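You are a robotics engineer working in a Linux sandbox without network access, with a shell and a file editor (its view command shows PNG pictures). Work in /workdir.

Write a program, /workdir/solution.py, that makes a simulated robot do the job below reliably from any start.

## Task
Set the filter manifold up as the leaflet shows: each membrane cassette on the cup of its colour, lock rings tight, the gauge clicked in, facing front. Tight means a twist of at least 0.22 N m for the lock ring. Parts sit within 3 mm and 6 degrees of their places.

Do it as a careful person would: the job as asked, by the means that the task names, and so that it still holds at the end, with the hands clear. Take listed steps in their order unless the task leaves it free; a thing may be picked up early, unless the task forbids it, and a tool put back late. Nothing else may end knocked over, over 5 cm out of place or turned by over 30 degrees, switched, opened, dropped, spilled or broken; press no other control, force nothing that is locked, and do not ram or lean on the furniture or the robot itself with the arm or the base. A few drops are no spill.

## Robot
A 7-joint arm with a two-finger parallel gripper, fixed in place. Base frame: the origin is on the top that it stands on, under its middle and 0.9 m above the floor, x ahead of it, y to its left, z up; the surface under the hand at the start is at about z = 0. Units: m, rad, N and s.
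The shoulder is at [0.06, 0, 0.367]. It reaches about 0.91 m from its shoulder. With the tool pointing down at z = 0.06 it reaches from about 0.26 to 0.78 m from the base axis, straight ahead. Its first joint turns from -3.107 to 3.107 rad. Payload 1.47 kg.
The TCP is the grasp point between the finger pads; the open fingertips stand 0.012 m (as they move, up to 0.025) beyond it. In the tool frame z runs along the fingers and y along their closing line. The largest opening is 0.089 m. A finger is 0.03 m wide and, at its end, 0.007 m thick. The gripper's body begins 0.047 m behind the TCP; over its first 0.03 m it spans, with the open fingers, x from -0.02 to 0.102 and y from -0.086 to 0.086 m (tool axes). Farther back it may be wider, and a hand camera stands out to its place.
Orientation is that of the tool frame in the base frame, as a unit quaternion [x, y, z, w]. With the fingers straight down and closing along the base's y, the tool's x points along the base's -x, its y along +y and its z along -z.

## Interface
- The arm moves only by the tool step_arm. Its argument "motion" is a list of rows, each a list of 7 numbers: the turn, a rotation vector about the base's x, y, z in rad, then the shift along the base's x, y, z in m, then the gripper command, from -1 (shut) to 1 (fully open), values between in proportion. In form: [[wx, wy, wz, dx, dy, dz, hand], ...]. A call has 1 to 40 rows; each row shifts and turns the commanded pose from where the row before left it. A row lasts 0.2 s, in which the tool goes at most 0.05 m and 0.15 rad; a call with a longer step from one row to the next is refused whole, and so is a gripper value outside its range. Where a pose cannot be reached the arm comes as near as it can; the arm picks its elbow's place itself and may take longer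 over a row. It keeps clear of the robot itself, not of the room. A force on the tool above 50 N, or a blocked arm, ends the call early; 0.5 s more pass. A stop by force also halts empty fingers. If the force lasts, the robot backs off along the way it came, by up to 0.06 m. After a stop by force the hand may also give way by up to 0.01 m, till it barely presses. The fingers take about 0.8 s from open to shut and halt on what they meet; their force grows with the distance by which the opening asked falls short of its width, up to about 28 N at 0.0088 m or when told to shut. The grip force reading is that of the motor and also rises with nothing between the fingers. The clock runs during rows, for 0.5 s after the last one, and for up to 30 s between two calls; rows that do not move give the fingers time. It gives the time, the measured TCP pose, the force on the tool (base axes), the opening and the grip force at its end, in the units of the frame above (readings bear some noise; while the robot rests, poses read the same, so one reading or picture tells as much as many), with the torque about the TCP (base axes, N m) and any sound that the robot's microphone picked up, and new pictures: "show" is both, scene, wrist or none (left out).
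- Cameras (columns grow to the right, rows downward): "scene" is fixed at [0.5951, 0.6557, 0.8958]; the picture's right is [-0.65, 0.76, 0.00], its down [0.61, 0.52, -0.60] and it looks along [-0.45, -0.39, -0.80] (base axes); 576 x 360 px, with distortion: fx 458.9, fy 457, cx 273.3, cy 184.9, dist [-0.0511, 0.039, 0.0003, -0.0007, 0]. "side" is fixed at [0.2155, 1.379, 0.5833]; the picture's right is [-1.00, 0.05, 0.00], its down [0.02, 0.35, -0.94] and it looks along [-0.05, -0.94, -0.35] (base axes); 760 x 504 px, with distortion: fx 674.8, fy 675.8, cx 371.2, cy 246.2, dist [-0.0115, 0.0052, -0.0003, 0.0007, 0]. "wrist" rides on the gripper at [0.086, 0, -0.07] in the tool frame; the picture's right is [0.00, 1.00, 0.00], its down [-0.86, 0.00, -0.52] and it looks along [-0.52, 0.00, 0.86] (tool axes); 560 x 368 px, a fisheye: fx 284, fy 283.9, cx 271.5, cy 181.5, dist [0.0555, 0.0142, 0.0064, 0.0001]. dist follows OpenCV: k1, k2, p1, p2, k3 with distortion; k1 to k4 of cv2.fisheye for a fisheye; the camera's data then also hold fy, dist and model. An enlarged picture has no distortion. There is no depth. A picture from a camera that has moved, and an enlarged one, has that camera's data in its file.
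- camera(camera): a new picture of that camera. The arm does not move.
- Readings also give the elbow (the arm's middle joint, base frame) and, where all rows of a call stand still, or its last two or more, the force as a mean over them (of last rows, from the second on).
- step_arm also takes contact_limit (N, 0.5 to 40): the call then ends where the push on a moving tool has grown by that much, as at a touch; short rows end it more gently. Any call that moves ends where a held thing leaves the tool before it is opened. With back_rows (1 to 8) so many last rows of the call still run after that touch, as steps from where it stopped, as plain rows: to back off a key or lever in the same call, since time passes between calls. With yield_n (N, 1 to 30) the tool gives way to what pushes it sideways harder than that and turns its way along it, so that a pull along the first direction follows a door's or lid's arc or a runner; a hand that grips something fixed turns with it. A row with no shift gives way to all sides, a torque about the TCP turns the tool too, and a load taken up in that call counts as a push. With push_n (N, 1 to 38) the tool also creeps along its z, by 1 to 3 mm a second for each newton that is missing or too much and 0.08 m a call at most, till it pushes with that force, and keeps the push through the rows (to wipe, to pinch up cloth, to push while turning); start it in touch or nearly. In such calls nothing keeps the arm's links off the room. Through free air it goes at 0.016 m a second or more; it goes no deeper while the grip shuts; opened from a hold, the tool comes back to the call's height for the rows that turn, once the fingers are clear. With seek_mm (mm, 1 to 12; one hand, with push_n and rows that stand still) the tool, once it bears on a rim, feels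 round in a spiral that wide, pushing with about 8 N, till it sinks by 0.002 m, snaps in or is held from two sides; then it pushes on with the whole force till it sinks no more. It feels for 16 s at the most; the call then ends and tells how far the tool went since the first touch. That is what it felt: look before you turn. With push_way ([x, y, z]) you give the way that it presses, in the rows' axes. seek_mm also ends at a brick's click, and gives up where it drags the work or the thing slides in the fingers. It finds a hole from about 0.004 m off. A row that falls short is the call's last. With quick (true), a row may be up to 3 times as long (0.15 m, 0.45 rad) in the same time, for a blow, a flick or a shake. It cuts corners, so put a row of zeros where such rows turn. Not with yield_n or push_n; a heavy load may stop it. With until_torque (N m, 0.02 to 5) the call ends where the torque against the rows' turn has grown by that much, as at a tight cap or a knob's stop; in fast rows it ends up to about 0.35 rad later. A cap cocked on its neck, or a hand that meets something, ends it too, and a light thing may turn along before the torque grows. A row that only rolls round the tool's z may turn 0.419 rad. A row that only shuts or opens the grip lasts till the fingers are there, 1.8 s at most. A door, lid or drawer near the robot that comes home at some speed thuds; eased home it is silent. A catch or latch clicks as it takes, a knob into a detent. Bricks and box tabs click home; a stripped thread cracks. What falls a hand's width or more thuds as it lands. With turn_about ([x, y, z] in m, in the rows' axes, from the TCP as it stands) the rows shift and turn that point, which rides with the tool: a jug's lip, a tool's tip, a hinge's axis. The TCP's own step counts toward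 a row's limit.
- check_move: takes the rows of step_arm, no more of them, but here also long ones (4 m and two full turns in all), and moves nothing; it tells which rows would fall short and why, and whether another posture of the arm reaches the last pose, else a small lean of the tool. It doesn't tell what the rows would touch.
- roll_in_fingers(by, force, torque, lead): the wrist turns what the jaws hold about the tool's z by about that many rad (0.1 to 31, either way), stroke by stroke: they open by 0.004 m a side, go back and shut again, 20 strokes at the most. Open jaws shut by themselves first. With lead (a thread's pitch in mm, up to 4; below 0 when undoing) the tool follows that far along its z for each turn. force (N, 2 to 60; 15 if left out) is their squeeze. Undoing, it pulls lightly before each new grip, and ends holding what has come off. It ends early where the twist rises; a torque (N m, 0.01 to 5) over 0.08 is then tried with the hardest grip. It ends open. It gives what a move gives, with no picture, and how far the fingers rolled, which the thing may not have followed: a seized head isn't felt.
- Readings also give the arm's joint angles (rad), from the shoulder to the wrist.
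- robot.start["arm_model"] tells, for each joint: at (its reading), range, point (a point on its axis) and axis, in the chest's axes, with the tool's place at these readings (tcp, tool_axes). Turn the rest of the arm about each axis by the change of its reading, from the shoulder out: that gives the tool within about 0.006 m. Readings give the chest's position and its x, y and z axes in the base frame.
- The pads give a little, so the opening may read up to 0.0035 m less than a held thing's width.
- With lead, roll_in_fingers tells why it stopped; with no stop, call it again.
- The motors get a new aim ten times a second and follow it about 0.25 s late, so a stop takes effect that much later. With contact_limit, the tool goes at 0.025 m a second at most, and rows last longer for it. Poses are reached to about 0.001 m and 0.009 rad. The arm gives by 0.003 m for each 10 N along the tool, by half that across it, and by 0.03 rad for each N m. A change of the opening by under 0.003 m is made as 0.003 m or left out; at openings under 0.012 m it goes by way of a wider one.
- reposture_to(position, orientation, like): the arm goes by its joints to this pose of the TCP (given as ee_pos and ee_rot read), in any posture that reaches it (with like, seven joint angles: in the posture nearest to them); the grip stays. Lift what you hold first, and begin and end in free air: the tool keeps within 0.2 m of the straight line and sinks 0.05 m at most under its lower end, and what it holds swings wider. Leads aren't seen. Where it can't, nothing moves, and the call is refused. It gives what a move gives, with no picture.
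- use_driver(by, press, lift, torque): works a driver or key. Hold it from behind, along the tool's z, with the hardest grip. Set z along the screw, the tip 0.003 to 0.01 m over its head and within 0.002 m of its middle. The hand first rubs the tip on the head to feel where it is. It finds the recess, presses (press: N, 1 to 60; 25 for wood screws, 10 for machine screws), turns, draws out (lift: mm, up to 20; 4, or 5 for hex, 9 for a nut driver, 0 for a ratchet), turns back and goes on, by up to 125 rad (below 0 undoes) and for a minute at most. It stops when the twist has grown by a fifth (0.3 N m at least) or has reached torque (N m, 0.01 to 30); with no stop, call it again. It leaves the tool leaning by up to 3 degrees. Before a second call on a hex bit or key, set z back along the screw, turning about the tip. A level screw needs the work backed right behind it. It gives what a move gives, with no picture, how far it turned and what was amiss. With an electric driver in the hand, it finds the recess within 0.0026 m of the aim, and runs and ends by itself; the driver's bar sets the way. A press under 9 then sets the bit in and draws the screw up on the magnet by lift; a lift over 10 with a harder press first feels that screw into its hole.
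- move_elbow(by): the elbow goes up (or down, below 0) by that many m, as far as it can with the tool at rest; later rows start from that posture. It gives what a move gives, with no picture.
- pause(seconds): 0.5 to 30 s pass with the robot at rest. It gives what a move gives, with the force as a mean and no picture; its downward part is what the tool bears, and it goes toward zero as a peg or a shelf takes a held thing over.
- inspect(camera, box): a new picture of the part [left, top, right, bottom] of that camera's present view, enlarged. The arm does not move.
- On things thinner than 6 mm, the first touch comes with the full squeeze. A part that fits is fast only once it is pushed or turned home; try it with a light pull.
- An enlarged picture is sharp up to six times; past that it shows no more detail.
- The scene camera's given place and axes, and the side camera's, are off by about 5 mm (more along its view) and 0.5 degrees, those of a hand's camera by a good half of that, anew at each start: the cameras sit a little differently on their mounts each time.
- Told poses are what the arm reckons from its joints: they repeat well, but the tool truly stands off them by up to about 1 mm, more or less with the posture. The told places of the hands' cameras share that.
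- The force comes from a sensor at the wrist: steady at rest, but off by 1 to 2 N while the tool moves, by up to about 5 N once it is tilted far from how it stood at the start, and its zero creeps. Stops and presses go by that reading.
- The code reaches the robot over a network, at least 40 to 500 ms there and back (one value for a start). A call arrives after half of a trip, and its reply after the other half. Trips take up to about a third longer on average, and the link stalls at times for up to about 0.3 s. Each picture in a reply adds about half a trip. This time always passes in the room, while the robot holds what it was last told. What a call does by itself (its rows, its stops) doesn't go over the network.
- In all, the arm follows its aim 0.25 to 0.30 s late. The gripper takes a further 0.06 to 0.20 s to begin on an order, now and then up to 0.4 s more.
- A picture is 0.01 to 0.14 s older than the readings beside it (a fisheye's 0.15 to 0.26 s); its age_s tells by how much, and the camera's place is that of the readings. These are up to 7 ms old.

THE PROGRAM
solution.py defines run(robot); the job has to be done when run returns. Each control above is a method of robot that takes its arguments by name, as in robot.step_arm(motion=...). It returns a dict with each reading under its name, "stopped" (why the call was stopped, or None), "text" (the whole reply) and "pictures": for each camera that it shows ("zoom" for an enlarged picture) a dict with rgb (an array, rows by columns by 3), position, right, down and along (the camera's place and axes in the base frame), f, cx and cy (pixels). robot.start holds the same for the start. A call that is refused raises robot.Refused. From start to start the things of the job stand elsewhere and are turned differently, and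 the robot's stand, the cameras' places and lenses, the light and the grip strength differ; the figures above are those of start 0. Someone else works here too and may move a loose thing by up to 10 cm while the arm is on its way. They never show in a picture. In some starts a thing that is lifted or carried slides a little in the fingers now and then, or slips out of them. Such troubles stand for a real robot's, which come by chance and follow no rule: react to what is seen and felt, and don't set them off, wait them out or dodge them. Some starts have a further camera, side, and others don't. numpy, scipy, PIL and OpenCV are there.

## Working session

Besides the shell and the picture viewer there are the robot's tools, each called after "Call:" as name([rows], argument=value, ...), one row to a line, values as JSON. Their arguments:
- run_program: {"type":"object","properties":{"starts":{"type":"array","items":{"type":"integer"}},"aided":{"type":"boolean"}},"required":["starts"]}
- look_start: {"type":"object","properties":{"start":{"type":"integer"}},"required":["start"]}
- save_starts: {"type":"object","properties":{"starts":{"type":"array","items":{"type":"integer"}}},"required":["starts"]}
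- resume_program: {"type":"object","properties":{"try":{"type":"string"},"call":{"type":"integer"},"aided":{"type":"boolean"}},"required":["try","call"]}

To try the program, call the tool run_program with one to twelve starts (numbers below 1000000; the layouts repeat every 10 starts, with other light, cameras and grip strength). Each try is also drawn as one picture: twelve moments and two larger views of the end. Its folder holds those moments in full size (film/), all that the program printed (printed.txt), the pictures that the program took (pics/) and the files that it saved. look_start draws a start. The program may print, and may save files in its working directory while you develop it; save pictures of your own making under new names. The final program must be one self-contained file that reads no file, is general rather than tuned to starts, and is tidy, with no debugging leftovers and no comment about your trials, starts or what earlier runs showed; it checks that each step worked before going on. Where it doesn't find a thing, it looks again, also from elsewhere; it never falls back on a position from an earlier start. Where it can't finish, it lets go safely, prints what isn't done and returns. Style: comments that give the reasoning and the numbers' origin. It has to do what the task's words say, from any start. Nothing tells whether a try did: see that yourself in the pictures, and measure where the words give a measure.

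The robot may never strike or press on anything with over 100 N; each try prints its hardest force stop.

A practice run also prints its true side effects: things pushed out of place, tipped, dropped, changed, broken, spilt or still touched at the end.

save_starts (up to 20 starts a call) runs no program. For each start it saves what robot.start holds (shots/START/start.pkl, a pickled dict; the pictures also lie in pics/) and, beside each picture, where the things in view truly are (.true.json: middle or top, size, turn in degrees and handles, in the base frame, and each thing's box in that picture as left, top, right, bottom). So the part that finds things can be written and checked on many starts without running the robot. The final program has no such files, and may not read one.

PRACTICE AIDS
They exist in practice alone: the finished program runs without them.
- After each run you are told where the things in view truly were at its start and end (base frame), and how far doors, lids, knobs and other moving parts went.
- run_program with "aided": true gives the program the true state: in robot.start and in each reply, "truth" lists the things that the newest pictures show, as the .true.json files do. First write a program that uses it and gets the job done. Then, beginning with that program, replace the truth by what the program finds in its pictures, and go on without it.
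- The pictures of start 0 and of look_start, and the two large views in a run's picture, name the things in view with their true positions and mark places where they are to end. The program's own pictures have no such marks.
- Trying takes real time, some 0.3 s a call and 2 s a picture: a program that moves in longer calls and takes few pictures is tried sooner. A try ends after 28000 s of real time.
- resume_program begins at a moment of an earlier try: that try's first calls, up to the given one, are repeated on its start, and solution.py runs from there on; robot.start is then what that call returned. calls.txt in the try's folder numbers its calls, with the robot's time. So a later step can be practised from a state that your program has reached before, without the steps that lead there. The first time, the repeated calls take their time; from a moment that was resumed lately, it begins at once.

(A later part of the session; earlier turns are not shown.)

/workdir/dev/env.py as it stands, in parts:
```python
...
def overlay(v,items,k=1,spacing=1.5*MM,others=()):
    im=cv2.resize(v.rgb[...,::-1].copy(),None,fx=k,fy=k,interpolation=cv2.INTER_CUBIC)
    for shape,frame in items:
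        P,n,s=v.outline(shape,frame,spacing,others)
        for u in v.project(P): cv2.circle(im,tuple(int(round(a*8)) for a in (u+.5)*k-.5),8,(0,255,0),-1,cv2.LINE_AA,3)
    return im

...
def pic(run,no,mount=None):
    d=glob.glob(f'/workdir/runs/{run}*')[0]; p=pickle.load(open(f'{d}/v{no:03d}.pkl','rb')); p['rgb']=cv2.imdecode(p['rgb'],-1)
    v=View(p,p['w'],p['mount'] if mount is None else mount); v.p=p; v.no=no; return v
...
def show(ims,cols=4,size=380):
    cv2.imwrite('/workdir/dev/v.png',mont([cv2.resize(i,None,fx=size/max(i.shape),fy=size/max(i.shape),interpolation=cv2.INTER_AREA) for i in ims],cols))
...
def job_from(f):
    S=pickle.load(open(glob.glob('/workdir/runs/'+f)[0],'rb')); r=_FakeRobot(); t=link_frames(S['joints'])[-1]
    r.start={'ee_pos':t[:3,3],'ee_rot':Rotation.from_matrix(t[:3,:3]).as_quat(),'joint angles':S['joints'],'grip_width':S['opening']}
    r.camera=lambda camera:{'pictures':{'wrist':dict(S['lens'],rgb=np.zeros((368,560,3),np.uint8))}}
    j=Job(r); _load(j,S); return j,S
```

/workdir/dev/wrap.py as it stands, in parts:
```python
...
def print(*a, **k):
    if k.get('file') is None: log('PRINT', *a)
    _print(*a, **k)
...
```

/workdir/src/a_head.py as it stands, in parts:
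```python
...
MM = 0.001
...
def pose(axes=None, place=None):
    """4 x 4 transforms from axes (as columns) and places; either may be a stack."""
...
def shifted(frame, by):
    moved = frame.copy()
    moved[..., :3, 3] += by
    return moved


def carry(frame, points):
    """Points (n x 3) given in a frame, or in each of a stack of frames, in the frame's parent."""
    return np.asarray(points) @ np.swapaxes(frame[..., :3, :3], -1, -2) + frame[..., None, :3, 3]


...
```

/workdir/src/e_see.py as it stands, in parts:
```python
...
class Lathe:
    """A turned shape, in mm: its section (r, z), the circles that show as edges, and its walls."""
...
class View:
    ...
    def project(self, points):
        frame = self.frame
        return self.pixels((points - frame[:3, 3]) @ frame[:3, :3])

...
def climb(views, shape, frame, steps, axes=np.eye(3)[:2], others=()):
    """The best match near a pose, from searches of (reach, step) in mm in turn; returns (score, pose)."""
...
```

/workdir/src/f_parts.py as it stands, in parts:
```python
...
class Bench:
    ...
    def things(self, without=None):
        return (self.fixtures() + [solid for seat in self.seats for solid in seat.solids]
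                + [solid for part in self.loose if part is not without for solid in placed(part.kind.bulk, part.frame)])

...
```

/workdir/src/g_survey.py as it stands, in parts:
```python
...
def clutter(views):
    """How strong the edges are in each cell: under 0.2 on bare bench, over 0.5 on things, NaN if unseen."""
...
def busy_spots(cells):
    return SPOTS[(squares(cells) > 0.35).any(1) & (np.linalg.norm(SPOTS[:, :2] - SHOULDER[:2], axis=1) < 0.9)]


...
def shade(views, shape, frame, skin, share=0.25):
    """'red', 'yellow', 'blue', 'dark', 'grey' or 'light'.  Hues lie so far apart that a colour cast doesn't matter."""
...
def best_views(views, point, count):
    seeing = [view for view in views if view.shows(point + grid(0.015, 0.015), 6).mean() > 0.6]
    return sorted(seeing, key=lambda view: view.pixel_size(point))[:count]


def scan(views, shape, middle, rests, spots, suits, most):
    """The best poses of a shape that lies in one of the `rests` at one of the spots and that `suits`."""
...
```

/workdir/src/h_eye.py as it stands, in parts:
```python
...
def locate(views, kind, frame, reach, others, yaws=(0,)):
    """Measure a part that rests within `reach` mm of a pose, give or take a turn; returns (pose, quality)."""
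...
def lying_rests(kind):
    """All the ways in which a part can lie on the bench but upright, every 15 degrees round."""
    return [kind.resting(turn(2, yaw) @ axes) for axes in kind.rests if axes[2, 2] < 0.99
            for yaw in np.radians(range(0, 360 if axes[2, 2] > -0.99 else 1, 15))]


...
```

View /workdir/dev/v.png

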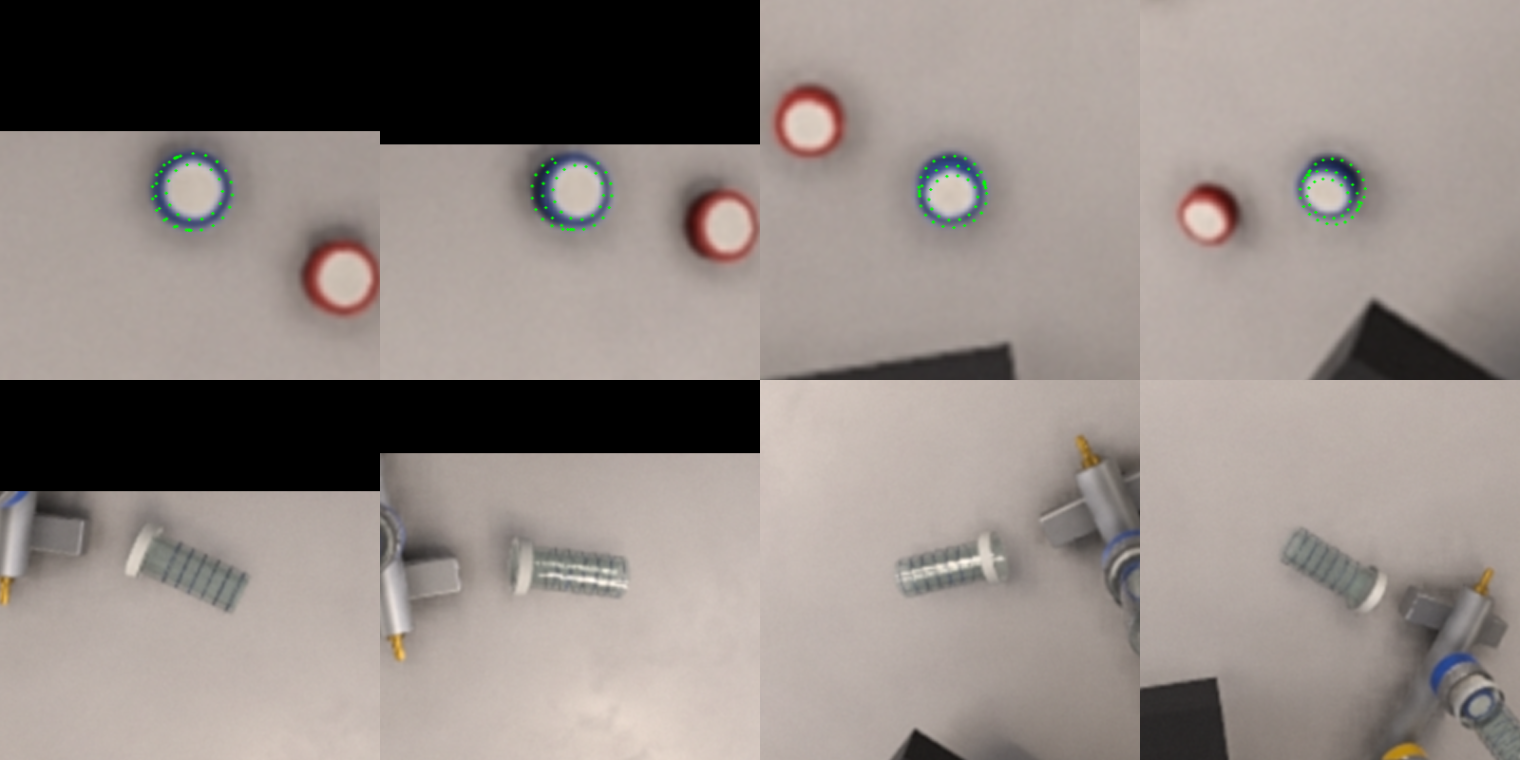

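```bash
cd /workdir; cat > dev/t2.py <<'E'
exec(open('/workdir/dev/env.py').read())
m=pic('028_start1',30).mount; V=[pic('028_start1',i,m) for i in range(1,15)]
W=[pic('028_start1',i,m) for i in range(112,125)]; K=FUNNEL; ims=[]
p=np.array([.233,.261,0]); near=best_views(W,p+[0,0,.017],3)
R=sorted([climb(near,K.shape,shifted(r,p),[(28,4)]) for r in lying_rests(K)],key=lambda r:-r[0])
print([(round(s,2),carry(f,[K.middle])[0].round(3).tolist(),f[:3,2].round(2).tolist()) for s,f in R[:4]])
s,f=climb(W,K.shape,R[0][1],[(6,2)]); print(s,shade(W,K.shape,f,K.skin))
f,q=locate(near,K,f,4,[],np.radians([-8,-4,0,4,8])); print(q,f)
for v in best_views(W,p,4):
    u=(v.project(p)*4).astype(int); im=cv2.copyMakeBorder(overlay(v,[(K.shape,f)],4,5*MM),200,200,200,200,0); ims.append(im[u[1]:u[1]+400,u[0]:u[0]+400])
c0,c1=clutter(V),clutter(W)
for c in (c0,c1,c1-c0+.15): ims.append(cv2.cvtColor(np.uint8(np.clip(np.nan_to_num(c),0,1)*255),cv2.COLOR_GRAY2BGR))
sp=busy_spots(c1-c0+.15); print(sp[:,:2].round(2).tolist())
show(ims)
E
python dev/t2.py
```

```text
[(np.float64(0.25), [0.221, 0.249, 0.017], [-0.71, -0.71, -0.06]), (np.float64(0.25), [0.225, 0.249, 0.017], [-0.5, -0.86, -0.06]), (np.float64(0.23), [0.249, 0.269, 0.017], [0.71, 0.71, -0.06]), (np.float64(0.22), [0.245, 0.249, 0.038], [0.0, 0.0, -1.0])]
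0.13971188448008853 light
0.09355424554150144 [[ 0.0418  0.7818 -0.6222  0.249 ]
 [ 0.0523 -0.6236 -0.78    0.2767]
 [-0.9978  0.0001 -0.067   0.019 ]
 [ 0.      0.      0.      1.    ]]
[[-0.23, 0.12], [-0.23, 0.17], [-0.23, 0.22], [-0.23, 0.27], [-0.23, 0.32], [-0.23, 0.37], [-0.23, 0.42], [-0.23, 0.47], [-0.23, 0.52], [-0.23, 0.67], [-0.23, 0.72], [-0.23, 0.77], [-0.23, 0.82], [-0.18, 0.67], [-0.18, 0.72], [-0.18, 0.77], [-0.18, 0.82], [0.17, 0.27], [0.22, 0.22], [0.22, 0.27], [0.22, 0.32], [0.27, 0.22], [0.27, 0.27]]
```

View /workdir/dev/v.png

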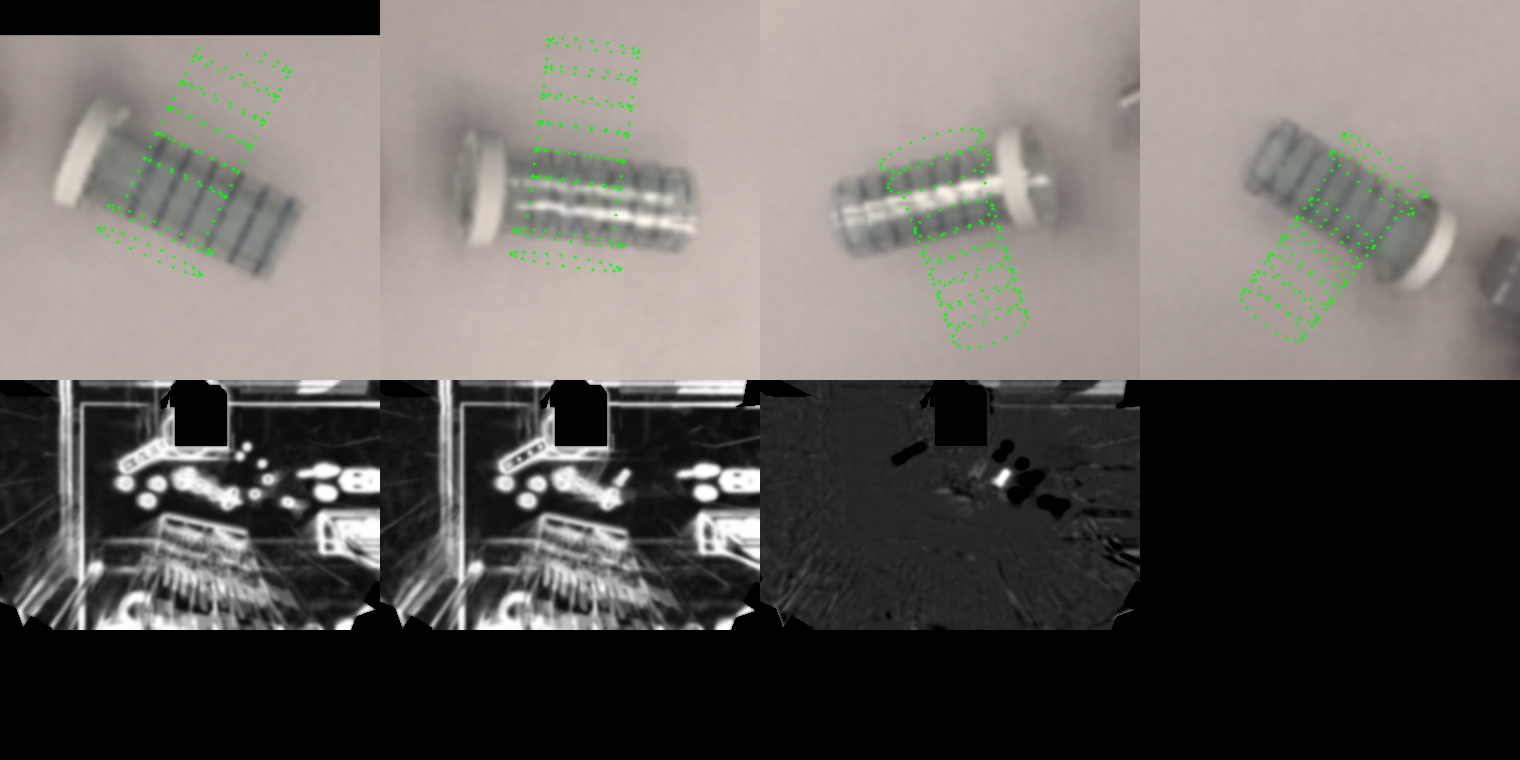

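```bash
cd /workdir; cat > dev/t2.py <<'E'
exec(open('/workdir/dev/env.py').read())
m=pic('028_start1',30).mount; V=[pic('028_start1',i,m) for i in range(1,15)]
W=[pic('028_start1',i,m) for i in range(112,125)]; K=FUNNEL; ims=[]
RO=[Lathe([(0,0),(18.5,0),(18.5,9),(14.4,9),(14.4,75),(0,75)],[(14.4,75),(18.5,0),(18.5,9)],[(14.4,10,75),(18.5,0,9)])]
p=np.array([.233,.261,0]); near=best_views(W,p+[0,0,.017],3)
R=sorted([climb(near,RO,shifted(r,p),[(28,4)]) for r in lying_rests(K)],key=lambda r:-r[0])
print([(round(s,2),carry(f,[K.middle])[0].round(3).tolist(),f[:3,2].round(2).tolist()) for s,f in R[:4]])
s,f=climb(W,RO,R[0][1],[(6,2)]); print(s,shade(W,K.shape,f,K.skin))
f,q=locate(near,K,f,4,[],np.radians([-8,-4,0,4,8])); print(q,f)
for v in best_views(W,p,4):
    u=(v.project(p)*4).astype(int); im=cv2.copyMakeBorder(overlay(v,[(K.shape,f)],4,5*MM),200,200,200,200,0); ims.append(im[u[1]:u[1]+400,u[0]:u[0]+400])
show(ims)
for run in ('028_start1','028_start2','028_start5','028_start9'):
    j,S=job_from(run+'/s0*.pkl'); V=[pic(run,i,S['mount']) for i in range(1,14)]
    for v in V: v.leaflets=j.bench.leaflets
    sp=busy_spots(clutter(V)); tr=np.array([t['centre'][:2] for t in L.things(int(run[-1])) if 'funnel' in t['name']])
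    for sh in (K.shape,RO):
        R=scan(V,sh,K.middle,[pose()],sp,lambda f:shade(V,K.shape,f,K.skin) in K.shades,8)
        print(run,' '.join('%.2f'%s+('(%.0f)'%e if (e:=np.linalg.norm(tr-f[:2,3],axis=1).min()*1000)<15 else 'x') for s,f in R))
E
python dev/t2.py
```

```text
[(np.float64(0.5), [0.233, 0.261, 0.017], [-0.86, 0.5, -0.06]), (np.float64(0.48), [0.233, 0.261, 0.017], [-0.71, 0.71, -0.06]), (np.float64(0.38), [0.225, 0.269, 0.017], [0.71, -0.71, -0.06]), (np.float64(0.38), [0.225, 0.265, 0.017], [0.86, -0.5, -0.06])]
0.42557729874528005 light
0.10580333064870569 [[ 0.0486 -0.6124 -0.7891  0.2641]
 [-0.0377 -0.7906  0.6112  0.2371]
 [-0.9981  0.     -0.0615  0.019 ]
 [ 0.      0.      0.      1.    ]]
028_start1 0.47(2) 0.45(2) 0.45x 0.44(2) 0.41x 0.40x 0.38x 0.37x
028_start1 0.71(2) 0.68(2) 0.67(2) 0.53x 0.47x 0.46x 0.45x 0.36x
028_start2 0.45(3) 0.42(4) 0.37x 0.37(2) 0.37x 0.33x 0.28x 0.26x
028_start2 0.64(1) 0.58(2) 0.57(2) 0.51x 0.43x 0.43x 0.40x 0.38x
028_start5 0.49(2) 0.47(3) 0.44(1) 0.40x 0.38x 0.30x 0.28x 0.28x
028_start5 0.71(4) 0.67(3) 0.64(3) 0.56x 0.42x 0.41x 0.35x 0.32x
028_start9 0.49(2) 0.48(2) 0.45(1) 0.42x 0.41x 0.38x 0.34x 0.25x
028_start9 0.71(2) 0.70(3) 0.64(3) 0.50x 0.37x 0.35x 0.33x 0.33x
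```

```bash
cd /workdir && ls -la . src dev && wc -l src/* dev/*
```

```text
.:
total 60
drwxr-xr-x  8 agent agent  4096 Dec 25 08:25 .
drwxr-xr-x 22 root  root   4096 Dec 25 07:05 ..
drwxr-xr-x  2 agent agent  4096 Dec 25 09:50 dev
drwxr-xr-x  2 agent agent  4096 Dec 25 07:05 pics
drwxr-xr-x 42 agent agent  4096 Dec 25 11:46 runs
drwxr-xr-x 22 agent agent  4096 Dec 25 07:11 shots
-rw-r--r--  1 agent agent 21977 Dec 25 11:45 solution.py
drwxr-xr-x  2 agent agent  4096 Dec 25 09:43 src
drwxr-xr-x  3 agent agent  4096 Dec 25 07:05 start0

dev:
total 14444
drwxr-xr-x 2 agent agent    4096 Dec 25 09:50 .
drwxr-xr-x 8 agent agent    4096 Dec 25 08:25 ..
-rw-r--r-- 1 agent agent    1289 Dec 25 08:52 F3.pkl
-rw-r--r-- 1 agent agent     437 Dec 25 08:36 L.py
-rwxr-xr-x 1 agent agent     373 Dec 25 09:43 build.sh
-rw-r--r-- 1 agent agent    2411 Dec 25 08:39 cal.py
-rw-r--r-- 1 agent agent    2182 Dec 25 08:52 cal2.py
-rw-r--r-- 1 agent agent    1919 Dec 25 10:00 env.py
-rwxr-xr-x 1 agent agent     264 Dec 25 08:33 exp.sh
-rw-r--r-- 1 agent agent    2763 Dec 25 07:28 fit1.py
-rw-r--r-- 1 agent agent    1428 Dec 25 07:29 fit2.py
-rw-r--r-- 1 agent agent     336 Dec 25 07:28 he3.npy
-rw-r--r-- 1 agent agent     256 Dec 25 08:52 he3b.npy
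-rw-r--r-- 1 agent agent    1134 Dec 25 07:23 k0.py
-rw-r--r-- 1 agent agent    2009 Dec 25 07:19 lib0.py
-rw-r--r-- 1 agent agent    4565 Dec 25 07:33 lib1.py
-rw-r--r-- 1 agent agent 2946568 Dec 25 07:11 m_scene.png
-rw-r--r-- 1 agent agent 5079678 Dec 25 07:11 m_side.png
-rw-r--r-- 1 agent agent 2959671 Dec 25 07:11 m_wrist.png
-rw-r--r-- 1 agent agent     240 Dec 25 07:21 meas.py
-rw-r--r-- 1 agent agent     693 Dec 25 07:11 mont.py
-rw-r--r-- 1 agent agent    1989 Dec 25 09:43 plan.py
-rw-r--r-- 1 agent agent    1922 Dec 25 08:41 r.py
-rw-r--r-- 1 agent agent     208 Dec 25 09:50 sub.py
-rw-r--r-- 1 agent agent     210 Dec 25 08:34 sv.py
-rw-r--r-- 1 agent agent    1229 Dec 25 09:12 t.py
-rw-r--r-- 1 agent agent    1447 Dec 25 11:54 t2.py
-rw-r--r-- 1 agent agent     581 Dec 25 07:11 truths.py
-rw-r--r-- 1 agent agent  423974 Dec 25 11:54 v.png
-rw-r--r-- 1 agent agent     480 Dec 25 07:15 v.py
-rw-r--r-- 1 agent agent 1284575 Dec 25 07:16 v1.png
-rw-r--r-- 1 agent agent 1964407 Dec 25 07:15 v2.png
-rw-r--r-- 1 agent agent    5867 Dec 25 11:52 wrap.py

src:
total 124
drwxr-xr-x 2 agent agent  4096 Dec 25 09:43 .
drwxr-xr-x 8 agent agent  4096 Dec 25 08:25 ..
-rw-r--r-- 1 agent agent  2606 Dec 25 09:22 a_head.py
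-rw-r--r-- 1 agent agent  4231 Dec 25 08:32 b_kin.py
-rw-r--r-- 1 agent agent 10105 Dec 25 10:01 c_body.py
-rw-r--r-- 1 agent agent  4316 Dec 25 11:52 d_arm.py
-rw-r--r-- 1 agent agent 14490 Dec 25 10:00 e_see.py
-rw-r--r-- 1 agent agent 10202 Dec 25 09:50 f_parts.py
-rw-r--r-- 1 agent agent  8080 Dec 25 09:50 g_survey.py
-rw-r--r-- 1 agent agent  5583 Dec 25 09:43 h_eye.py
-rw-r--r-- 1 agent agent 10732 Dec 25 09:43 i_plan.py
-rw-r--r-- 1 agent agent  8290 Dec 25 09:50 j_scout.py
-rw-r--r-- 1 agent agent 12777 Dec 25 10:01 k_job.py
      85 src/a_head.py
      75 src/b_kin.py
     202 src/c_body.py
      92 src/d_arm.py
     279 src/e_see.py
     207 src/f_parts.py
     145 src/g_survey.py
     109 src/h_eye.py
     189 src/i_plan.py
     142 src/j_scout.py
     278 src/k_job.py
       2 dev/F3.pkl
       9 dev/L.py
       5 dev/build.sh
      35 dev/cal.py
      31 dev/cal2.py
      29 dev/env.py
       9 dev/exp.sh
      50 dev/fit1.py
      24 dev/fit2.py
       1 dev/he3.npy
       1 dev/he3b.npy
      27 dev/k0.py
      40 dev/lib0.py
      81 dev/lib1.py
   11085 dev/m_scene.png
   24540 dev/m_side.png
   12857 dev/m_wrist.png
       5 dev/meas.py
      18 dev/mont.py
      33 dev/plan.py
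      22 dev/r.py
       4 dev/sub.py
       4 dev/sv.py
      17 dev/t.py
      19 dev/t2.py
      11 dev/truths.py
    1642 dev/v.png
      13 dev/v.py
    5876 dev/v1.png
    8094 dev/v2.png
      95 dev/wrap.py
   66482 total
```

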